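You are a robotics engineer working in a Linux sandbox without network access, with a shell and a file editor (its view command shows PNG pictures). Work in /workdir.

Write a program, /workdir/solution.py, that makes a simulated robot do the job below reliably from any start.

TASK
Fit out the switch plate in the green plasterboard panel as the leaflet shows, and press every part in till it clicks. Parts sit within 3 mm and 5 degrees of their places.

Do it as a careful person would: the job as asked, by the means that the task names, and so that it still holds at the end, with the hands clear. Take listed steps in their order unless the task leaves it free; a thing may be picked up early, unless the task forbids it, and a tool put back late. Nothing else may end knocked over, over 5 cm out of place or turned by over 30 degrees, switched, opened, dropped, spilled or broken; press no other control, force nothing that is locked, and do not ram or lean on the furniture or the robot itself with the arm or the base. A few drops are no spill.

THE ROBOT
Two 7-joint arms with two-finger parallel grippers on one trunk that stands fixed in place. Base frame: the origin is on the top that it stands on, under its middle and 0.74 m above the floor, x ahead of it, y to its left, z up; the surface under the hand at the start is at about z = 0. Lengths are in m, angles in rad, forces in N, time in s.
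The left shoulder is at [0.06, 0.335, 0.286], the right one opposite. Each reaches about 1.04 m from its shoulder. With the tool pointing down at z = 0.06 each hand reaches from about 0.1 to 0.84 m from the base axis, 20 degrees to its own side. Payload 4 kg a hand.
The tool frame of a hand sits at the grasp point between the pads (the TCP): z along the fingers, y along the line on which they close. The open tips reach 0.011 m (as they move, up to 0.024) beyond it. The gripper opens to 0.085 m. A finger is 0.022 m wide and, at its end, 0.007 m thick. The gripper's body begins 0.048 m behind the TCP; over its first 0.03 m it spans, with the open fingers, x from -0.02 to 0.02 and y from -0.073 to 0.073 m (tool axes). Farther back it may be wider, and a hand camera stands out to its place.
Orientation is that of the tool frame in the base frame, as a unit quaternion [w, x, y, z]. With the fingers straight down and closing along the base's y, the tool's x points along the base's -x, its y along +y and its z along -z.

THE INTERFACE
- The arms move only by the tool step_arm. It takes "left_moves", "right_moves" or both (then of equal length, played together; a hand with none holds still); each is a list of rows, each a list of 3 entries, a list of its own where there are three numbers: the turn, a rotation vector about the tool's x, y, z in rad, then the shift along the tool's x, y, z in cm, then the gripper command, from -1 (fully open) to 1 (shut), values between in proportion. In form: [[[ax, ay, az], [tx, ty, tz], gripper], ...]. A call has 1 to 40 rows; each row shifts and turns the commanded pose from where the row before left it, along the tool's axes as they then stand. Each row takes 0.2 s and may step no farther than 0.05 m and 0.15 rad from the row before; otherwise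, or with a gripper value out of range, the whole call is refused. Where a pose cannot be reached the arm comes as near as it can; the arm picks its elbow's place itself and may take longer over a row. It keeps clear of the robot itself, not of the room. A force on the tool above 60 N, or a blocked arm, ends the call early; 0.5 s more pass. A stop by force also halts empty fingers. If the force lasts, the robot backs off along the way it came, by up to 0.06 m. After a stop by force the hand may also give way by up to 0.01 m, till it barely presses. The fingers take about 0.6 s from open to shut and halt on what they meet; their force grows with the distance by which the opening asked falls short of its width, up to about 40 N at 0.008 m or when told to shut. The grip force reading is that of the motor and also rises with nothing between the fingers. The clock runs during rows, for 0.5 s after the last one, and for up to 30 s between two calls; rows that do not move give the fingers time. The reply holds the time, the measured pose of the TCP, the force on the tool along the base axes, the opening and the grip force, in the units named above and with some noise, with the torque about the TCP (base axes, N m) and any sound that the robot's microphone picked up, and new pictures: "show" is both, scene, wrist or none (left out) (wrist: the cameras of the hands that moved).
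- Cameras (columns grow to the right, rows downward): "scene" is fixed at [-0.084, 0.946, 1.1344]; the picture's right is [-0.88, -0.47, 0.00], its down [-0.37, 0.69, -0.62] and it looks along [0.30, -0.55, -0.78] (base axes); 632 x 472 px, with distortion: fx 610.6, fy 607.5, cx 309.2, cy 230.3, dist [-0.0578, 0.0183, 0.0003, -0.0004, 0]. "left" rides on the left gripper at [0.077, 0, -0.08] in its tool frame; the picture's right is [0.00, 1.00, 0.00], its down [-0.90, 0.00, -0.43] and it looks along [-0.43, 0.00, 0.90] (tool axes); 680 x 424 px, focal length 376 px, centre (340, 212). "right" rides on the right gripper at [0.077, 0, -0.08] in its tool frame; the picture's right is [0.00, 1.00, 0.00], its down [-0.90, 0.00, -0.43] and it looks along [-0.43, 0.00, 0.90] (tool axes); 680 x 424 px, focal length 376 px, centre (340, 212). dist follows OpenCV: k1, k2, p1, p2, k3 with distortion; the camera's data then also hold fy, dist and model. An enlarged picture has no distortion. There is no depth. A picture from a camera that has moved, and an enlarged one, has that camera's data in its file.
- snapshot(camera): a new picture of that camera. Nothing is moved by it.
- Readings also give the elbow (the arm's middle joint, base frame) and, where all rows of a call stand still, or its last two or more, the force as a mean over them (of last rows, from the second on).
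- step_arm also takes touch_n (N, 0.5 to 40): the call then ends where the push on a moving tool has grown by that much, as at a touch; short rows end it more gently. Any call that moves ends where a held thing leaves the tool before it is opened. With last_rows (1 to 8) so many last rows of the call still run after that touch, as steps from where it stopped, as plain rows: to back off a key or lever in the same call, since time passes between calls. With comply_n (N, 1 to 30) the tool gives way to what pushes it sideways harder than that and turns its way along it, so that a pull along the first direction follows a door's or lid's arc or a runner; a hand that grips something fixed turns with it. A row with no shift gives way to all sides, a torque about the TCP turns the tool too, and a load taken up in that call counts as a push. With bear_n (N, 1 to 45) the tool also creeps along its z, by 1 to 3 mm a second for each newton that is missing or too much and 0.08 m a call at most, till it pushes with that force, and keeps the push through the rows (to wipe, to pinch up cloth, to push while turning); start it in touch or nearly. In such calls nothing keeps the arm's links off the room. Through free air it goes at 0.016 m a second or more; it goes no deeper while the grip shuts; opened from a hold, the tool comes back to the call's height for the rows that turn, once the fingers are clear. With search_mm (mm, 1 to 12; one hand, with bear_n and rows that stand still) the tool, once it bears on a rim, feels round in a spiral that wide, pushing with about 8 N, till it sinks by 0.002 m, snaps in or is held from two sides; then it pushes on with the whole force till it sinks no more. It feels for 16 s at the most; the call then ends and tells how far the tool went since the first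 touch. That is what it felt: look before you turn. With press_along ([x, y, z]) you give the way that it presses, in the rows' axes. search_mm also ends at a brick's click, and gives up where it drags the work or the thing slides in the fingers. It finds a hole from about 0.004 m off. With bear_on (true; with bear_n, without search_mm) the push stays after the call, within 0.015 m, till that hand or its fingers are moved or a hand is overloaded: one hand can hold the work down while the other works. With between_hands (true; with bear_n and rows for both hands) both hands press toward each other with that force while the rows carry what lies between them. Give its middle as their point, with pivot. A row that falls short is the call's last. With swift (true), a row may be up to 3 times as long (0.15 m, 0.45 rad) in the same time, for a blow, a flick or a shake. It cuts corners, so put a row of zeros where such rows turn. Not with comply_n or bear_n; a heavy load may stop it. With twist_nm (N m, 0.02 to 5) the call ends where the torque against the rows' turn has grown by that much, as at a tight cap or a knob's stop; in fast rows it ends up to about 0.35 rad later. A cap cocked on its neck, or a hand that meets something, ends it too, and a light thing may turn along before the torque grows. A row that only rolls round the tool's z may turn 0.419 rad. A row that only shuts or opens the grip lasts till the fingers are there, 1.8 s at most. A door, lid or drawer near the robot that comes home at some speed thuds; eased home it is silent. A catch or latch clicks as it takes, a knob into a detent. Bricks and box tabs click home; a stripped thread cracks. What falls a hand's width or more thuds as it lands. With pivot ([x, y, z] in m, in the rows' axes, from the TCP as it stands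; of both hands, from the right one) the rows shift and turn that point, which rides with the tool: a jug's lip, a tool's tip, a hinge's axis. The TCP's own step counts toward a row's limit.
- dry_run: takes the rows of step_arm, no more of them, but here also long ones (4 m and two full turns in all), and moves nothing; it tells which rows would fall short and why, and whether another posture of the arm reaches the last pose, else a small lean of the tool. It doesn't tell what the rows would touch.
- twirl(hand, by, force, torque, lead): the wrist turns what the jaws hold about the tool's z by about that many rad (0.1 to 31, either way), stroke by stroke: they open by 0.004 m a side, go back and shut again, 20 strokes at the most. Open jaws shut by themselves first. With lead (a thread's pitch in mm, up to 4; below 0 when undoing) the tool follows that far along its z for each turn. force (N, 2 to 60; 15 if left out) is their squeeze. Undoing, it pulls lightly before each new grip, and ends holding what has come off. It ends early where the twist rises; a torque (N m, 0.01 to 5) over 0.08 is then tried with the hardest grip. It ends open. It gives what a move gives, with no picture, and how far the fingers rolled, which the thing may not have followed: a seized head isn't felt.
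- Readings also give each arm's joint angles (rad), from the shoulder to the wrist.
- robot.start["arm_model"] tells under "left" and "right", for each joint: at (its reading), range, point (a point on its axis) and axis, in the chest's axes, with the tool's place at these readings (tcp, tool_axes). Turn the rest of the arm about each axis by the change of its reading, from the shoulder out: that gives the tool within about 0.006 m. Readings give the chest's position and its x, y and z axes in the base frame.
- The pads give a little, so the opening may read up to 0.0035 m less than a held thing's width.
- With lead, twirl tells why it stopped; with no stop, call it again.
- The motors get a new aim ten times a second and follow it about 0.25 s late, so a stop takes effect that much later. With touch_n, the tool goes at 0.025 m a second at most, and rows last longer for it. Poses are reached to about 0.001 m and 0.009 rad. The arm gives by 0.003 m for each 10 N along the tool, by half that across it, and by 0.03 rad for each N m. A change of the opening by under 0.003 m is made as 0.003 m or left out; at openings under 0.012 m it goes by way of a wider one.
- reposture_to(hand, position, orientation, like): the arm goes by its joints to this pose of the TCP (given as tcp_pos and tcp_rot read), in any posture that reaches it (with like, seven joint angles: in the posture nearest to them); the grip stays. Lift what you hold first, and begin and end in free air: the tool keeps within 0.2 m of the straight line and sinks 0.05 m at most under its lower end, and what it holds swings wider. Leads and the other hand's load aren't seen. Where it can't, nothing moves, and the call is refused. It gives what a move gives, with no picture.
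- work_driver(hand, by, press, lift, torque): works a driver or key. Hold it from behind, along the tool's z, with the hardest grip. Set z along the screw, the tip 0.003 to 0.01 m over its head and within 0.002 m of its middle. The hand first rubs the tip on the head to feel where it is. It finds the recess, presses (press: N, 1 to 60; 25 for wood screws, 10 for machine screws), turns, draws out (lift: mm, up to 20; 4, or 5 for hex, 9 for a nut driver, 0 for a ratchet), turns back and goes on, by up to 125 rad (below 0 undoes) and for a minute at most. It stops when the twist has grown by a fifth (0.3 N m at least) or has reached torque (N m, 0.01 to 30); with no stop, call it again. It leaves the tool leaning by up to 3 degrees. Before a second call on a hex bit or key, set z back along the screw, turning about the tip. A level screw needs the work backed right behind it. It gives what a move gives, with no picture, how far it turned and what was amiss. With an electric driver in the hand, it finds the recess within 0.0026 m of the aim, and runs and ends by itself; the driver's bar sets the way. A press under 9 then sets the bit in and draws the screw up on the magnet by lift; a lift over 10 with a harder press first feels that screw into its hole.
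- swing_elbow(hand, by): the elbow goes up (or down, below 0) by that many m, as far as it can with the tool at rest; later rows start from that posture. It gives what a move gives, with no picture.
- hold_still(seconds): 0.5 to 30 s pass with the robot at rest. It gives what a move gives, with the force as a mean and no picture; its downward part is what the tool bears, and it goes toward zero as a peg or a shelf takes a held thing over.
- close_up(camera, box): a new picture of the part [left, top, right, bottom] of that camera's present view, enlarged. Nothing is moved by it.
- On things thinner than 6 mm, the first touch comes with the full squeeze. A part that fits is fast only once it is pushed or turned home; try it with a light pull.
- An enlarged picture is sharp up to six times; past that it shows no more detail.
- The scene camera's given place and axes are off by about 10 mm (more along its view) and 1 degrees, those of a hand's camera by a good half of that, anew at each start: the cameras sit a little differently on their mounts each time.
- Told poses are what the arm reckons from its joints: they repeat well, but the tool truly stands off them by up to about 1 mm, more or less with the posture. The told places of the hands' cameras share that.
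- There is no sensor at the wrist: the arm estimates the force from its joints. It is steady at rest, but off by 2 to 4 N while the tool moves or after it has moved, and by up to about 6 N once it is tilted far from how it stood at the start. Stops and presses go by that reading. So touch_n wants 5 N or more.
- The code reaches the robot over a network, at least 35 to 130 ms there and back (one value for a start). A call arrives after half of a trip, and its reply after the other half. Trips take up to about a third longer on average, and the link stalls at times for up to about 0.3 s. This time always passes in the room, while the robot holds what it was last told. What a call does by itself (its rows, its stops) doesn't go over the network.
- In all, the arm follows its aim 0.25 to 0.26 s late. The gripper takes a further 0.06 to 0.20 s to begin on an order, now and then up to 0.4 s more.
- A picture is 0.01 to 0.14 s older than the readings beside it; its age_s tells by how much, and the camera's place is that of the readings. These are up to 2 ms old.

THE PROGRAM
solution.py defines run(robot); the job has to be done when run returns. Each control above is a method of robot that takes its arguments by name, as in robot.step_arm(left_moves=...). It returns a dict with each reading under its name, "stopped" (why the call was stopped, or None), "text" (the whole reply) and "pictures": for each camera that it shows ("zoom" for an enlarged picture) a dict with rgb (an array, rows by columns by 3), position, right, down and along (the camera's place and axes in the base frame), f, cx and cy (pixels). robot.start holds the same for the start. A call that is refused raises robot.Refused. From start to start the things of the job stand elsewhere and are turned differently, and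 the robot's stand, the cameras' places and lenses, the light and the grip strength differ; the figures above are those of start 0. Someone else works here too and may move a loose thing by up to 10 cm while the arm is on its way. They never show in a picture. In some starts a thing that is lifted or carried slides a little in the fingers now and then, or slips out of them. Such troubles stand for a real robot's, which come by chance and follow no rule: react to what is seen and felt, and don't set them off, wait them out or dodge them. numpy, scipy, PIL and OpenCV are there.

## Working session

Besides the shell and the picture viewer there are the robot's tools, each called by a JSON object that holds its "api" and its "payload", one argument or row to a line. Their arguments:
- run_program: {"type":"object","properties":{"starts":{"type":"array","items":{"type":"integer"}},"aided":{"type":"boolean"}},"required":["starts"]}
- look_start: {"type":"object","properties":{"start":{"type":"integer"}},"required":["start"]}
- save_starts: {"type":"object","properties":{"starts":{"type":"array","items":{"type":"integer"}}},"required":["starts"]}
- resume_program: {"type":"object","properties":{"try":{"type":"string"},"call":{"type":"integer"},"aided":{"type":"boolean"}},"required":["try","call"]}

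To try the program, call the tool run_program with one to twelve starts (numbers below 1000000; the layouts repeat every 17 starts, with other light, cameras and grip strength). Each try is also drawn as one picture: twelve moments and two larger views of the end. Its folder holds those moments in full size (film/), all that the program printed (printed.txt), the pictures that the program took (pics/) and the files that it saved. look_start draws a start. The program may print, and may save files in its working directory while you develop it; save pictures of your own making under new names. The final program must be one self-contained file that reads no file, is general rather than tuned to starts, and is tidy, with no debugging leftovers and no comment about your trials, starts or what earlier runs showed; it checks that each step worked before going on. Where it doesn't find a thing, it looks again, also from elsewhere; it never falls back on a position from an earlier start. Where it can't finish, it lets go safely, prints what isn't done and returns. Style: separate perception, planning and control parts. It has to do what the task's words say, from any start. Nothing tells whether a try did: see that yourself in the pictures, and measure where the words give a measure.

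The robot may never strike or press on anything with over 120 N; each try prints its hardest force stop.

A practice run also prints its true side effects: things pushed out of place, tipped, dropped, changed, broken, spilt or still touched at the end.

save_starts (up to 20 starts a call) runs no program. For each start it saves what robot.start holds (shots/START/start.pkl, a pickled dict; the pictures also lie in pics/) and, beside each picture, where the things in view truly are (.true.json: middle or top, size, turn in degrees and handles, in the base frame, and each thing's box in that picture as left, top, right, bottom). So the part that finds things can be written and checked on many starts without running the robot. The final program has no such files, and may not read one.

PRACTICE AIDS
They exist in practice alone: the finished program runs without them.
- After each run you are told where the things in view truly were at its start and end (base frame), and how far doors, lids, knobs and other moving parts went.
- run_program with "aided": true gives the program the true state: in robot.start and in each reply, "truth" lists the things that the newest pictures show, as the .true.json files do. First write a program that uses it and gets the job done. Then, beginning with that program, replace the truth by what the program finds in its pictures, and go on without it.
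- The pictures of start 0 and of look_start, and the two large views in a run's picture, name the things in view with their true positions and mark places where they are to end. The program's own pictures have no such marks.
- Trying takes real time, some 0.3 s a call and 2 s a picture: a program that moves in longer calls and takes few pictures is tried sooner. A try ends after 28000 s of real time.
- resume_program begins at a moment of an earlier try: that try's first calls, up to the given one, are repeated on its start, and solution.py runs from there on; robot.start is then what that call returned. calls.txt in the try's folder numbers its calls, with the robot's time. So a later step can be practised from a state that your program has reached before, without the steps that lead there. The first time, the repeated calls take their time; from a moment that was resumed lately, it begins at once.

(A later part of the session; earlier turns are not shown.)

```bash
cd /workdir && cat src/c1_edges.py src/c2_colours.py
```

```text
# ======================================================================================
# Perception: fitting the edges of a shape to pictures
# ======================================================================================

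PICTURE_SIZE, FOCAL_LENGTH = (680, 424), 375.7
COARSE = (2.0, 2.0, 1.5, 1.0, 1.0)          # search widths of successive fitting rounds, mm
FINE = (1.0, 0.7, 0.5, 0.4, 0.3, 0.3)
FREE = (1.0, 1.0, 1.0, 0.05, 0.05, 0.05)    # how far a fit may turn and shift from its guess
ON_TABLE = (1e-4, 1e-4, 1.0, 0.05, 0.05, 1e-5)


class Eye:
    """What has been learnt about one hand camera: the error of its mount and its colour cast."""

    def __init__(self):
        self.mount_error = np.zeros(6)
        self.cast = np.zeros(2)


class View:
    """One picture with the pose of its camera; hand gives, in the tool frame, the boxes that block its view."""

    def __init__(self, picture, hand, eye):
        self.image = cv2.GaussianBlur(picture["rgb"].astype(np.float32), (0, 0), 0.7)
        axes = Rotation.from_matrix(np.c_[picture["right"], picture["down"], picture["along"]]).as_matrix()
        self.told = pose(axes, picture["position"])
        self.tool = self.told @ inv(CAMERA_MOUNT)
        self.focal, self.centre = picture["f"], np.array([picture["cx"], picture["cy"]]) - 0.5
        self.eye, self.labels, self.changed, self.outline_only = eye, None, None, False
        self.fingers = hand.at(self.tool)
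        self.update()

    def update(self):
        self.camera = nudge(self.told, self.eye.mount_error)
        self.origin, self._to_camera = self.camera[:3, 3], inv(self.camera)

    def depth(self, points):
        return apply(self._to_camera, points)[..., 2]

    def project(self, points):
        local = apply(self._to_camera, points)
        return local[..., :2] / np.maximum(local[..., 2:], 1e-3) * self.focal + self.centre

    def shows(self, pixels, border=4):
        return ((pixels >= border) & (pixels < np.array(self.image.shape[1::-1]) - border)).all(-1)


def first_hit(normals, offsets, points, eye):
    """Whether the line from each point to the eye passes through a convex solid."""
    slope = (eye - points) @ normals.swapaxes(-1, -2)
    slope = np.where(np.abs(slope) < 1e-12, 1e-12, slope)
    crossing = (offsets - points @ normals.swapaxes(-1, -2)) / slope
    enters = np.maximum(np.where(slope < 0, crossing, -np.inf).max(-1), 0)
    return enters < np.minimum(np.where(slope > 0, crossing, np.inf).min(-1), 1)


def behind(boxes, points, eye):
    """Which of the points the boxes hide from the eye."""
    back = inv(boxes.poses)
    faces = np.vstack([np.eye(3), -np.eye(3)])
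    offsets = np.tile(boxes.halves, 2)[:, None]
    return first_hit(faces, offsets, apply(back, points), apply(back, eye)[:, None]).any(0)


class Matches:
    """The visible edge points of a shape at a pose, each paired with the nearest edge in a picture."""

    def __init__(self, shape, T, view, width, hiders=Boxes()):
        self.view = view
        self._select(shape, T, hiders + view.fingers)
        self.count = len(self.index)
        self.weight = self.offset = np.zeros(self.count)
        if self.count:
            self._search(T, shape.tangents[self.index], width * MM)

    def _select(self, shape, T, hiders):
        eye = apply(inv(T), self.view.origin)
        sight = unit(eye - shape.points)
        front1, front2 = dot(shape.face1, sight) > 0, dot(shape.face2, sight) > 0
        outline = front1 != front2
        ridge = unit(shape.face1 + shape.face2)
        outward = unit(np.cross(shape.tangents, sight))
        outward *= np.sign(dot(outward, ridge) + 1e-9)[:, None]
        rounding = np.where(outline[:, None], outward, ridge) - shape.face1 - shape.face2
        points = shape.points + shape.fillets[:, None] * rounding
        index = np.flatnonzero((front1 | front2) & (outline | ~(shape.limbs | self.view.outline_only)))
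        index = index[self.view.shows(self.view.project(apply(T, points[index])))]
        radius, top = shape.well
        exits = shape.points + sight * (top - shape.points[:, 2:]) / np.maximum(sight[:, 2:], 1e-3)
        in_well = np.maximum(np.hypot(*exits.T[:2]), np.hypot(*shape.points.T[:2])) < radius
        for normals, offsets, _ in shape.solids:
            index = index[in_well[index] | ~first_hit(normals, offsets, shape.points[index] + 0.2 * MM * ridge[index], eye)]
        index = index[~behind(hiders, apply(T, points[index] + 0.3 * MM * ridge[index]), self.view.origin)]
        self.index, self.points, self.tags = index, points[index], shape.tags[index]

    def _search(self, T, tangents, width):
        view, world = self.view, apply(T, self.points)
        self.pixels = view.project(world)
        along = unit(view.project(world + 1e-4 * tangents @ T[:3, :3].T) - self.pixels)
        self.normals = np.c_[-along[:, 1], along[:, 0]]
        self.scale = view.depth(world) / view.focal
        self.sigma = np.maximum(width / self.scale, 0.8)
        reach = min(int(np.ceil(3 * np.median(self.sigma))) + 2, 120)
        line = self.pixels[:, None] + np.arange(-reach, reach + 1)[:, None] * self.normals[:, None]
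        a, b, c = (cv2.remap(view.image, (line + k * along[:, None]).astype(np.float32), None, cv2.INTER_LINEAR,
                             borderMode=cv2.BORDER_REPLICATE) for k in (-1.5, 0, 1.5))
        profile = (a + b + c) / 3
        across = np.linalg.norm(profile[:, 2:] - profile[:, :-2], axis=2) / 2
        askew = np.linalg.norm(a - c, axis=2)[:, 2:-2] / 3
        before, here, after = across[:, :-2], across[:, 1:-1], across[:, 2:]
        peak = (here > before) & (here >= after)
        offsets = np.arange(2 - reach, reach - 1) + peak * 0.5 * (before - after) / np.minimum(before - 2 * here + after, -1e-6)
        weights = peak * here ** 2 / (here ** 2 + 25 + askew ** 2) * np.exp(-0.5 * (offsets / self.sigma[:, None]) ** 2)
        best = (np.arange(self.count), weights.argmax(1))
        self.offset, self.weight = offsets[best], weights[best]

    def pull(self):
        """How each offset, in units of its sigma, changes as its point moves in the camera's axes."""
        lever = -dot(self.normals, (self.pixels - self.view.centre) / self.view.focal)
        return np.c_[self.normals, lever] / (self.scale * self.sigma)[:, None]

    def pose_slopes(self, T):
        pull = self.pull() @ self.view.camera[:3, :3].T @ T[:3, :3]
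        return np.c_[np.cross(self.points, pull), pull]

    def camera_slopes(self, T):
        pull = self.pull()
        return -np.c_[np.cross(apply(inv(self.view.camera) @ T, self.points), pull), pull]


def fit(shape, guess, views, widths, slack=FREE, hiders=Boxes()):
    """The pose near the guess at which the shape's edges lie on those of the pictures."""
    T, stiffness = guess, 1 / np.square(slack)
    for width in widths:
        moved = inv(guess) @ T
        normal, right = np.diag(stiffness), -stiffness * np.r_[rotvec(moved[:3, :3]), moved[:3, 3]]
        for view in views:
            matches = Matches(shape, T, view, width, hiders)
            if matches.count:
                slopes = matches.pose_slopes(T)
                weighted = slopes.T * matches.weight / 4
                normal += weighted @ slopes
                right += weighted @ (matches.offset / matches.sigma)
        T = nudge(T, np.linalg.solve(normal, right))
    return T


def edge_support(shape, T, views, hiders=Boxes(), width=0.5):
    """The share, 0 to 1, of the shape's visible edges that the pictures bear out."""
    weights = np.concatenate([Matches(shape, T, view, width, hiders).weight for view in views])
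    return weights.sum() / (len(weights) + 3)


def evidence(shape, T, views, hiders=Boxes()):
    """The length, in mm, of the picture edges that a pose explains, less a share of the edges it lacks."""
    total = 0.0
    for view in views:
        matches = Matches(shape, T, view, 0.4, hiders)
        if matches.count:
            spots = (matches.pixels + matches.offset[:, None] * matches.normals) * np.median(matches.scale) / MM
            between = spots[:, None] - spots
            across = dot(between, matches.normals[:, None]) ** 2
            crowding = np.exp(-across / 0.1 - (dot(between, between) - across) / (2 * shape.spacing ** 2)).sum(1)
            worth = np.where(matches.tags == MARK, 3 * (matches.weight - 0.4), matches.weight - 0.25)
            total += (worth * 2.5 * shape.spacing / np.maximum(crowding, 2.5)).sum()
    return total / len(views)


def calibrate(eye, views, panels):
    """Find the error of a camera's mount from views of the panel, given a rough panel pose in each."""
    shape = SHAPES["panel"]
    seen = [inv(view.camera) @ T for view, T in zip(views, panels)]
    start = shift(*panels[0][:2, 3], PANEL_TOP) @ turn("z", yaw_of(panels[0]))

    def panel_at(x):
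        return start @ shift(x[6], x[7], 0) @ turn("z", x[8])

    x = np.zeros(9)
    for width in (1.5, 1.0, 0.7, 0.7):
        pairs = []
        for k, view in enumerate(views):
            T = fit(shape, view.camera @ seen[k], [view], (width,))
            seen[k] = inv(view.camera) @ T
            matches = Matches(shape, T, view, width)
            slopes = matches.camera_slopes(T)
            spread = np.linalg.inv((slopes.T * matches.weight) @ slopes + np.eye(6))
            pairs.append(np.linalg.cholesky(np.linalg.inv(4 * spread + np.diag([0.0015] * 3 + [0.0004] * 3) ** 2)).T)

        def misfit(x):
            rows = []
            for view, local, weight in zip(views, seen, pairs):
                error = inv(nudge(view.told, x[:6])) @ panel_at(x) @ inv(local)
                rows.append(weight @ np.r_[rotvec(error[:3, :3]), error[:3, 3]])
            return np.concatenate(rows + [x[:6] / ([0.02] * 3 + [0.02] * 3)])

        x = least_squares(misfit, x, loss="soft_l1", f_scale=2.0, x_scale=1e-3).x
        eye.mount_error = x[:6]
        for view in views:
            view.update()
    return panel_at(x), np.linalg.norm(misfit(x)[:-6].reshape(-1, 6), axis=1)


# ======================================================================================
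# Perception: colours and footprints
# ======================================================================================

# Colours as log(R / G), log(B / G), which light and shade leave unchanged.
COLOURS = {"green": (-0.06, -0.175), "wood": (0.18, -0.33), "table": (0.24, -0.22), "grey": (0.01, -0.06),
           "red": (0.90, -0.17), "blue": (-0.50, 0.45), "orange": (0.57, -0.95)}
PALE = ("grey", "green")
MAP_LOW, MAP_SIZE, CELL = np.array([-0.04, -0.70]), (400, 700), 2 * MM


def chroma(rgb):
    return np.log(rgb[..., [0, 2]] + 2) - np.log(rgb[..., 1:2] + 2)


def colour_cast(views):
    """The colour cast that best explains panel, boards and table in the views."""
    step, bins = 0.005, 240
    pixels = np.concatenate([chroma(view.image[::3, ::3]).reshape(-1, 2) for view in views])
    counts = np.histogram2d(*pixels.T, bins, [(-step * bins / 2, step * bins / 2)] * 2)[0]
    counts = np.log(cv2.GaussianBlur(counts, (0, 0), 2) + 1)
    casts = np.c_[tuple(grid(*[np.arange(-0.13, 0.13, step)] * 2))]
    score = sum(counts[tuple(np.int32((casts + COLOURS[name]) / step + bins / 2).T)] for name in ("green", "wood", "table"))
    return casts[score.argmax()]


def colour_mask(view, *names):
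    """The pixels whose nearest known colour is one of those named; "changed" names those marked as changed."""
    if "changed" in names:
        return view.changed
    if view.labels is None:
        tint = cv2.GaussianBlur(chroma(view.image), (0, 0), 1.0) - view.eye.cast
        tint[(view.image[..., 0] > 245) & (tint[..., 1] < -0.28)] = COLOURS["orange"]     # its highlights are clipped
        view.labels = np.linalg.norm(tint[:, :, None] - np.array(list(COLOURS.values())), axis=3).argmin(2)
    return np.isin(view.labels, [list(COLOURS).index(name) for name in names])


def silhouette(view, *colours):
    """A copy of the view that shows nothing but the outline of what has these colours."""
    plain = copy.copy(view)
    mask = cv2.morphologyEx(np.float32(colour_mask(view, *colours)), cv2.MORPH_OPEN, np.ones((3, 3)))
    plain.image, plain.outline_only = np.dstack([cv2.GaussianBlur(100 * mask, (0, 0), 1)] * 3), True
    return plain


def with_changes(view, panel, earlier, panel_then):
    """The view, with those pixels marked that differ from an earlier view of the panel or are pale beside it."""
    corners = np.c_[rectangle(330, 170), [5] * 4] * MM
    warp = cv2.getPerspectiveTransform(np.float32(earlier.project(apply(panel_then, corners))), np.float32(view.project(apply(panel, corners))))
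    old = cv2.warpPerspective(earlier.image, warp, view.image.shape[1::-1], borderMode=cv2.BORDER_REPLICATE)
    on_panel = outline_mask(view, solids_at(SHAPES["panel"], panel), 2)
    old, new = np.log(old + 12), np.log(view.image + 12)
    old += np.median((new - old)[on_panel], axis=0)

    def excess(now, before):
        return now - np.clip(now, cv2.erode(before, np.ones((3, 3))), cv2.dilate(before, np.ones((3, 3))))

    light = excess(new.mean(2), old.mean(2))
    tint = np.linalg.norm(excess(*(cv2.GaussianBlur(image - image.mean(2, keepdims=True), (0, 0), 1) for image in (new, old))), axis=2)
    differs = np.where(on_panel, (light > 0.1) | (light < -0.4) | (tint > 0.05), colour_mask(view, *PALE))
    differs &= ~outline_mask(view, view.fingers.corners(), 2)
    view.changed = cv2.morphologyEx(np.uint8(differs), cv2.MORPH_CLOSE, np.ones((7, 7))) > 0
    return view


def outline_mask(view, bodies, grow=0):
    """The pixels covered by convex bodies, each given by its corners, and grow pixels round them."""
    mask = np.zeros(view.image.shape[:2], np.uint8)
    for corners in bodies:
        corners = corners[view.depth(corners) > 0.01]
        if len(corners) > 2:
            cv2.fillConvexPoly(mask, cv2.convexHull(np.int32(view.project(corners) * 8)), 1, shift=3)
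    return cv2.dilate(mask, np.ones((2 * grow + 1,) * 2)) > 0


def solids_at(shape, T):
    return [apply(T, corners) for _, _, corners in shape.solids]


def cell_points(cells, height):
    cells = np.asarray(cells, float)
    return np.concatenate([MAP_LOW + cells * CELL, np.full_like(cells[..., :1], height)], -1)


def overhead(views, colours, height, hiders=()):
    """A map of a level plane: the share of the views that show the colours at each cell; nan if none sees it."""
    cells = np.moveaxis(np.indices(MAP_SIZE), 0, -1)
    points = cell_points(cells.reshape(-1, 2), height)
    votes, voters = np.zeros(len(points)), np.zeros(len(points))
    for view in views:
        pixels = view.project(points)
        inside = np.flatnonzero(view.shows(pixels))
        columns, rows = np.int32(pixels[inside] + 0.5).T
        free = ~outline_mask(view, [*view.fingers.corners(), *hiders], 2)[rows, columns]
        votes[inside] += free & colour_mask(view, *colours)[rows, columns]
        voters[inside] += free
    return (votes / np.where(voters > 0, voters, np.nan)).reshape(cells.shape[:2])


def footprint(shape, T, size, origin):
    """The map cells that a shape covers at a pose; origin is the place of the first cell."""
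    mask = np.zeros(size, np.uint8)
    for corners in solids_at(shape, T):
        cv2.fillConvexPoly(mask, cv2.convexHull(np.int32((corners[:, 1::-1] - origin[::-1]) / CELL * 8)), 1, shift=3)
    return mask


def match_footprint(chart, shape, height, yaws=np.arange(0, np.pi, np.pi / 60)):
    """The level pose at which the shape's footprint, with an empty ring round it, fits a map best."""
    half = int(shape.radius / CELL) + 8
    evidence = np.float32(np.nan_to_num(2 * chart - 1))
    found = []
    for yaw in yaws:
        inside = footprint(shape, turn("z", yaw), (2 * half + 1,) * 2, np.full(2, -half * CELL))
        ring = cv2.dilate(inside, np.ones((11, 11))) - inside
        template = np.float32(inside / inside.sum() - 0.5 * ring / ring.sum())
        score = cv2.filter2D(evidence, -1, template, borderType=cv2.BORDER_CONSTANT)
        found.append((score.max(), yaw, np.unravel_index(score.argmax(), score.shape)))
    _, yaw, cell = max(found)
    return shift(*cell_points(cell, height)) @ turn("z", yaw)
```

```bash
cd /workdir && cat src/c3_search.py src/d1_kinematics.py
```

```text
# ======================================================================================
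# Perception: finding things
# ======================================================================================

PART_COLOURS = {"switch": ("red",), "data module": ("blue",), "dust stopper": ("orange",)}
WIDE = (10.0, 7.0, 5.0, 3.0, 2.0)


def colours_of(kind):
    return PART_COLOURS.get(kind, PALE)


def stripe_share(views, T):
    """How much of the place of the panel's stripe is red in the views."""
    along = np.linspace(-0.05, 0.05, 21)
    points, shown = apply(T, np.c_[along, np.full(21, -0.07), 0 * along]), []
    for view in views:
        pixels = view.project(points)
        columns, rows = np.int32(pixels[view.shows(pixels) & ~behind(view.fingers, points, view.origin)] + 0.5).T
        shown += list(colour_mask(view, "red")[rows, columns])
    return np.sum(shown) / (len(shown) + 3)


def find_panel(views, slack=ON_TABLE):
    """The pose of the panel's top, or None."""
    shape = SHAPES["panel"]
    T = match_footprint(overhead(views, ("green",), PANEL_TOP), shape, PANEL_TOP)
    T = fit(shape, T, [silhouette(view, "green") for view in views], WIDE, slack)
    T = max((T, T @ turn("z", np.pi)), key=lambda guess: stripe_share(views, guess))
    T = fit(shape, T, views, COARSE + FINE[:3], slack)
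    return T if stripe_share(views, T) > 0.4 and edge_support(shape, T, views, width=1.0) > 0.55 else None


def find_board(views, side, hiders):
    chart = overhead(views, ("wood",), BOARD_TOP, hiders) - 0.5 * overhead(views, ("table",), BOARD_TOP, hiders)
    chart = np.clip(chart + 0.5, 0, 1)
    across = side * cell_points(np.c_[np.zeros(MAP_SIZE[1]), np.arange(MAP_SIZE[1])], 0)[:, 1]
    chart[:, (across < 0) | (across > 0.56)] = 0
    T = match_footprint(chart, SHAPES["board"], BOARD_TOP)
    return fit(SHAPES["board"], T, views, (4.0, 3.0, 2.0, 1.0, 1.0), ON_TABLE)


def find_leaflet(views, hiders):
    chart = overhead(views, PALE, 0.0, hiders)
    chart[:int((0.45 - MAP_LOW[0]) / CELL)] = 0
    return match_footprint(chart, SHAPES["leaflet"], 0.0, np.linspace(-0.5, 0.5, 21))


def find_frame(kind, views, colours, charts, rolls=(0.0,)):
    """Support and pose of a frame, from maps of its colours, each under the height of its plane."""
    shape, outlines = SHAPES[kind], [silhouette(view, *colours) for view in views]
    flat = [match_footprint(chart, shape, height - shape.corners[:, 2].min()) for height, chart in charts.items()]
    rough = [fit(shape, T @ turn("x", roll), outlines, WIDE + (2.0, 2.0), (0.1, 0.1, 0.1, 0.02, 0.02, 0.01)) for T in flat for roll in rolls]
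    poses = [fit(shape, T @ turn("x", roll), views, COARSE + FINE) for T in rough for roll in (0.0, -0.12, 0.12)]
    best = max(poses, key=lambda T: evidence(shape, T, views))
    return edge_support(shape, best, views), best


def find_spots(chart, share, height):
    """The middles of the blobs in a map that are as large as a part, the largest first; both ends of long blobs too."""
    mask = cv2.morphologyEx(np.uint8(np.nan_to_num(chart) > share), cv2.MORPH_CLOSE, np.ones((3, 3)))
    count, labels = cv2.connectedComponents(cv2.morphologyEx(mask, cv2.MORPH_OPEN, np.ones((3, 3))))
    spots = []
    for cells in sorted((np.argwhere(labels == k) for k in range(1, count)), key=len, reverse=True):
        if len(cells) * CELL ** 2 > 160e-6:
            spreads, axes = np.linalg.eigh(np.cov(cells.T))
            length = np.sqrt(12 * spreads[1])
            shares = () if length * CELL > 0.13 else (0.0,) if length * CELL < 0.065 else (-0.28, 0.28, 0.0)
            spots += [cell_points(cells.mean(0) + share * length * axes[:, 1], height) for share in shares]
    return spots


def changed_spots(views, panel):
    """The places on the panel where the views show changes."""
    height = PANEL_TOP + 0.012
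    chart = overhead(views, ("changed",), height) * footprint(SHAPES["panel"], panel, MAP_SIZE, MAP_LOW)
    return [point for share in (0.7, 0.4) for point in find_spots(chart, share, height)[:3]]


def still_there(kind, T, views, hiders):
    """Whether the views show a part's colours where it was last seen."""
    shown = []
    for view in views:
        covered = outline_mask(view, solids_at(SHAPES[kind], T)) & ~outline_mask(view, [*view.fingers.corners(), *hiders])
        shown += list(colour_mask(view, *colours_of(kind))[covered])
    return len(shown) > 0 and np.mean(shown) > 0.45


def sample_orientations(count=300, spins=15):
    """Orientations spread evenly, given that every part looks the same after half a turn about its z."""
    k, spin = grid(np.arange(count), np.arange(spins) * np.pi / spins)
    return (turn("z", k * 2.399963) @ turn("y", np.arccos(1 - (2 * k + 1) / count)) @ turn("z", spin))[:, :3, :3]


ORIENTATIONS = sample_orientations()
SEARCH_OFFSETS = np.c_[tuple(grid(*[np.arange(-18, 19, 2) * MM] * 3))]


class EdgeChart:
    """The edges round a point of a picture, blurred and sorted by direction, to try many poses at once."""

    DIRECTIONS, STEP, HALF, PLAY = 8, 1.5 * MM, 28, 16      # HALF holds a part and PLAY its shifts, both in steps

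    def __init__(self, view, point):
        scale, size = view.focal / view.depth(point) * self.STEP, 2 * (self.HALF + self.PLAY) + 1
        self.sight = unit(view.origin - point)
        self.slopes = np.float32((view.project(point + MM * np.eye(3)) - view.project(point)).T / (MM * scale))
        warp = np.c_[np.eye(2) * scale, view.project(point) - scale * (size // 2)]
        dx, dy = (cv2.Sobel(view.image, cv2.CV_32F, *order) / 8 for order in ((1, 0), (0, 1)))
        hidden = outline_mask(view, view.fingers.corners())
        spread = cv2.getStructuringElement(cv2.MORPH_ELLIPSE, (int(1.6 * scale) | 1,) * 2)
        charts = []
        for angle in np.arange(self.DIRECTIONS) * np.pi / self.DIRECTIONS:
            c, s = np.float32([np.cos(angle), np.sin(angle)])
            across, askew = np.square(c * dy - s * dx).sum(2), np.square(c * dx + s * dy).sum(2)
            strength = cv2.dilate(cv2.GaussianBlur(across / (across + 25 + 3 * askew), (0, 0), 0.7), spread)
            strength = cv2.GaussianBlur(np.where(hidden, 0, strength - 0.35), (0, 0), 0.6 * scale)
            charts.append(cv2.warpAffine(strength, warp, (size, size), flags=cv2.WARP_INVERSE_MAP | cv2.INTER_LINEAR))
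        shifts = 2 * self.PLAY + 1
        self.windows = np.lib.stride_tricks.sliding_window_view(np.array(charts), (shifts, shifts), (1, 2)).reshape(-1, shifts ** 2)
        column, row = np.clip(np.rint(SEARCH_OFFSETS @ self.slopes.T).astype(int) + self.PLAY, 0, shifts - 1).T
        self.shift_of_offset = row * shifts + column

    def scores(self, shape, R):
        """How well the shape lies on the edges, for each orientation and each shift in the picture."""
        sight, slopes, size = self.sight @ R, self.slopes @ np.float32(R), 2 * self.HALF + 1
        front1, front2 = sight @ shape.face1[::3].T > 0, sight @ shape.face2[::3].T > 0
        case, k = np.nonzero((front1 != front2) | front1 & ~shape.limbs[::3])
        places = (slopes @ np.float32(shape.points - shape.middle)[::3].T)[case, :, k].T
        along = (slopes @ np.float32(shape.tangents)[::3].T)[case, :, k].T * self.STEP
        column, row = np.int32(np.clip(places + self.HALF + 0.5, 0, size - 1))
        direction = np.int32(np.rint(np.arctan2(along[1], along[0]) / np.pi * self.DIRECTIONS)) % self.DIRECTIONS
        cells = (direction * size + row) * size + column
        templates = csr_matrix((np.hypot(*along), (case, cells)), (len(R), len(self.windows)), np.float32)
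        templates.data = np.minimum(templates.data, 1.3)
        return templates @ self.windows


class Surroundings:
    """What is known to be round a part: boxes that hide it, boxes that bear it, and the seat that may take it in."""

    def __init__(self, hiders, solid, seat):
        self.hiders, self.solid, self.seat = hiders, solid, seat

    def doubt(self, shape, poses):
        """What speaks against each pose because the part would float or sink into something, in units of evidence."""
        gap = clearance(shape.boxes, poses, self.solid, 0.012) / MM * (apart(poses, self.seat)[0] > 0.012)
        return np.where(gap > -10, 4 * np.maximum(np.abs(gap) - 2.5, 0), np.inf)


def guess_poses(kinds, point, views, surroundings):
    """Kinds and rough poses, unlike each other, that fit the edges round a point."""
    charts, found = [EdgeChart(view, point) for view in views], []
    for kind in kinds:
        shape = SHAPES[kind]
        R = ORIENTATIONS[::15] if shape.round else ORIENTATIONS
        tables = [chart.scores(shape, R) for chart in charts]
        likely = np.argsort(-sum(table.max(1) for table in tables))[:600]
        scores = sum(table[likely][:, chart.shift_of_offset] for table, chart in zip(tables, charts))
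        poses = pose(R[likely], point + SEARCH_OFFSETS[scores.argmax(1)] - R[likely] @ shape.middle)
        scores = scores.max(1) - 1000 * np.isinf(surroundings.doubt(shape, poses))
        for rank in range(30):
            T = poses[scores.argmax()]
            found.append((rank < 3, scores.max(), kind, T))
            spun_alike = shape.round | (np.abs(poses[:, :3, 0] @ T[:3, 0]) > 0.96)
            scores[(poses[:, :3, 2] @ T[:3, 2] > 0.96) & spun_alike & (apart(poses, T)[0] < 6 * MM)] = -np.inf
    found.sort(key=lambda entry: entry[:2], reverse=True)
    return [entry[2:] for entry in found[:30 + 3 * len(kinds)]]


def identify(guesses, views, surroundings):
    """What a thing may be, from guessed kinds and poses: evidence and pose for each kind that fits, the best first."""
    hiders, found = surroundings.hiders, []

    def try_out(kind, guess, widths):
        shape = SHAPES[kind]
        T = fit(shape, guess, views, widths, hiders=hiders)
        found.append((evidence(shape, T, views, hiders) - surroundings.doubt(shape, T[None])[0], kind, T))

    for kind, guess in guesses:
        try_out(kind, guess, COARSE[1:] + FINE[1:])
    _, kind, best = max(found, key=lambda entry: entry[0])
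    for step in np.vstack([np.eye(6), -np.eye(6)]) * [0.08, 0.08, 0.04, 2 * MM, 2 * MM, 2 * MM]:
        try_out(kind, nudge(best, step), FINE)
    readings = {}
    for score, kind, T in sorted(found, key=lambda entry: -entry[0]):
        readings.setdefault(kind, (score, T))
    return {kind: (score, T) for kind, (score, T) in readings.items()
            if score > 20 and edge_support(SHAPES[kind], T, views, hiders) > 0.48}


def fit_held(shape, expected, width, view):
    """Support and pose, in the tool frame, of a part between the fingers: it can slide and swing only along the pads."""
    across = np.abs(expected[1, :3]) > 0.7
    slack = np.r_[np.where(across, 0.1, 0.02), np.where(across, 0.001, 0.003)]
    pads = shift(z=tip_reach(width) - 3 * MM)

    def best(swings, xs, zs):
        swing, x, z = grid(swings, np.array(xs) * MM, np.array(zs) * MM)
        guesses = view.tool @ pads @ shift(x, 0, z) @ turn("y", swing) @ inv(pads) @ expected
        poses = [fit(shape, guess, [view], widths, slack) for guess in guesses for widths in (FINE, COARSE + FINE)]
        return max(((evidence(shape, T, [view]), T) for T in poses), key=lambda entry: entry[0])

    score, T = best([0], [0], [0])
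    doubtful = edge_support(shape, T, [view]) < 0.65
    other_score, other = best(np.arange(-3, 4) * 0.17, (-5, 0, 5), (0, 4, 8, 12)) if doubtful else best([0], [0], (4, 8))
    T = other if other_score > 1.15 * score + 5 else T
    return edge_support(shape, T, [view]), inv(view.tool) @ T


# ======================================================================================
# Planning: reach, room and paths
# ======================================================================================

UPPER_ARM, FOREARM, WRIST_TO_TCP = 0.4208, 0.3145, 0.3095
ELBOW_RANGE, BEND_RANGE, ROLL_LIMIT = (0.3, 2.53), (0.15, 2.04), 3.05


def shoulder_of(side):
    return np.array([0.06, 0.335 * side, 0.286])


def angle_about(axis, a, b):
    return np.arctan2(dot(np.cross(a, b), axis), dot(a, b))


def posture(side, T):
    """The seven joint angles that hold the tool at T with the elbow up; side is 1 (left) or -1."""
    tool = T[..., :3, 2]
    reach = T[..., :3, 3] - WRIST_TO_TCP * tool - shoulder_of(side)
    span = np.clip(np.linalg.norm(reach, axis=-1, keepdims=True), 0.11, UPPER_ARM + FOREARM - 1e-4)
    ahead = unit(reach)
    along = (UPPER_ARM ** 2 - FOREARM ** 2 + span ** 2) / (2 * span)
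    elbow = along * ahead + np.sqrt(UPPER_ARM ** 2 - along ** 2) * unit(UP - ahead[..., 2:] * ahead)
    upper, fore = unit(elbow), unit(span * ahead - elbow)
    hinge, wrist_hinge = unit(np.cross(upper, fore)), unit(np.cross(fore, tool))
    azimuth = np.arctan2(reach[..., 1], reach[..., 0])
    return np.stack([
        -side * azimuth, np.arctan2(dot(upper, np.cross(hinge, UP)), upper[..., 2]), 0 * azimuth,
        np.arccos(np.clip(dot(upper, fore), -1, 1)), side * angle_about(fore, hinge, wrist_hinge),
        np.arccos(np.clip(dot(fore, tool), -1, 1)), side * angle_about(tool, wrist_hinge, -T[..., :3, 1])], -1)


def posture_margin(joints):
    """How far, roughly in rad, a posture keeps from the joint limits and from a stretched wrist."""
    swing, _, _, elbow, twist, bend, roll = np.moveaxis(joints, -1, 0)
    return np.min([2.0 - np.abs(swing), 2.5 * (ELBOW_RANGE[1] - elbow), elbow - ELBOW_RANGE[0], 2.3 - np.abs(twist),
                   bend - BEND_RANGE[0], BEND_RANGE[1] - bend, ROLL_LIMIT - np.abs(roll)], axis=0)


def reach_margin(side, T):
    return posture_margin(posture(side, T))


def swing_and_heading(T):
    """The tool's lean from straight down, as a level rotation vector, and its heading."""
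    axis = np.cross(-UP, T[:3, 2])
    swing = unit(axis) * np.arctan2(np.linalg.norm(axis), -T[2, 2])
    return swing, yaw_of(pose(rot(-swing)) @ T)


def line_path(A, B, step=0.04, angle=0.13, laps=0):
    """Poses from A (left out) to B along a straight line; laps adds whole turns about the vertical."""
    (swing_a, heading_a), (swing_b, heading_b) = swing_and_heading(A), swing_and_heading(B)
    turned = wrap(heading_b - heading_a) + 2 * np.pi * laps
    count = max(1, int(np.ceil(max(np.linalg.norm(B[:3, 3] - A[:3, 3]) / step,
                                   np.hypot(turned, 1.4 * np.linalg.norm(swing_b - swing_a)) / angle))))
    s = np.arange(1, count + 1) / count
    path = pose(rot(swing_a + s[:, None] * (swing_b - swing_a))) @ turn("z", heading_a + s * turned) @ FINGERS_DOWN
    path[:, :3, 3] = A[:3, 3] + s[:, None] * (B[:3, 3] - A[:3, 3])
    return path


def round_shoulder(side, path, least=0.262):
    """The path, pushed outward wherever the wrist would come too near the shoulder."""
    path = path.copy()
    reach = path[:, :3, 3] - WRIST_TO_TCP * path[:, :3, 2] - shoulder_of(side)
    wanted = np.sqrt(np.maximum(least ** 2 - reach[:, 2] ** 2, 0.2 ** 2))
    push = np.maximum(wanted - np.linalg.norm(reach[:, :2], axis=1), 0)
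    push[-1] = 0
    path[:, :2, 3] += unit(reach[:, :2]) * push[:, None]
    return path


def refined(start, path):
    """The path with poses put in between, so that every step fits into one row."""
    return np.concatenate([line_path(A, B, 0.045, 0.14) for A, B in zip([start, *path[:-1]], path)])


def path_margin(side, path, roll):
    """The least reach margin along a path that begins with the last joint at roll."""
    joints = posture(side, path)
    joints[:, 6] = np.unwrap(np.r_[roll, joints[:, 6]])[1:]
    return posture_margin(joints).min()


def plan_path(side, start, roll, goal, body, obstacles, gap=0.015):
    """A path up, across and down, as low as the obstacles let it be; None if there is none."""
    ends = np.array([start, goal])
    least_margin = min(0.08, reach_margin(side, ends).min() - 0.03)
    least_gap = min(gap, clearance(body, ends, obstacles).min() - 1.5 * MM)
    middle = shift(0.40, 0.22 * side, 0) @ turn("z", yaw_of(goal)) @ FINGERS_DOWN
    for via in ([], [middle]):
        for height in np.arange(min(start[2, 3], goal[2, 3]), 0.40, 0.02):
            stations = [raised(T, max(height - T[2, 3], 0)) for T in (start, *via, goal)]
            for laps in (0, -1, 1):
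                across = [round_shoulder(side, line_path(A, B, laps=laps * (k == 0)))
                          for k, (A, B) in enumerate(zip(stations, stations[1:]))]
                legs = [line_path(start, stations[0]), *across, line_path(stations[-1], goal)]
                path = np.concatenate(legs)
                if path_margin(side, path, roll) < least_margin:
                    continue
                if (clearance(body, np.concatenate(across), obstacles).min() >= gap
                        and clearance(body, path, obstacles).min() >= least_gap):
                    moves = np.add(*apart(path, np.concatenate([[start], path[:-1]]))) > 1e-5
                    moves[-1] = True
                    return refined(start, path[moves])
                break
    return None


def aimed(T, point, distance):
    """The tool poses, shifted so that the camera looks at the point from that distance."""
    cameras = T @ CAMERA_MOUNT
    return pose(p=point - distance * cameras[..., :3, 2] - cameras[..., :3, 3]) @ T


def plan_views(arm, point, distance, obstacles, seen_from=(), slant=0.0):
    """Tool poses whose camera sees the point, slanted from above, and not as in seen_from; the best first."""
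    heading, lean, roll = grid(np.arange(24) * np.pi / 12, np.arange(-0.3, 0.95, 0.15), (-0.5, -0.25, 0, 0.25, 0.5))
    poses = aimed(turn("z", heading) @ FINGERS_DOWN @ turn("y", lean) @ turn("x", roll), point, distance)
    sight = (poses @ CAMERA_MOUNT)[:, :3, 2]
    joints, current = posture(arm.side, poses), posture(arm.side, arm.aim)
    margin = posture_margin(joints)
    cost = (3 * np.abs(np.arccos(-sight[:, 2]) - slant) + 0.3 * np.abs(joints - current)[:, 3:].sum(1)
            + 0.5 * np.abs(roll) + 3 * np.maximum(0.4 - margin, 0))
    for earlier in seen_from:
        cost += 8 * np.maximum(0.65 - np.arccos(np.clip(sight @ unit(point - earlier), -1, 1)), 0)
    order = np.argsort(cost)
    order = order[margin[order] > 0.12][:300]
    return poses[order[clearance(arm.body(), poses[order], obstacles) > 0.025]]
```

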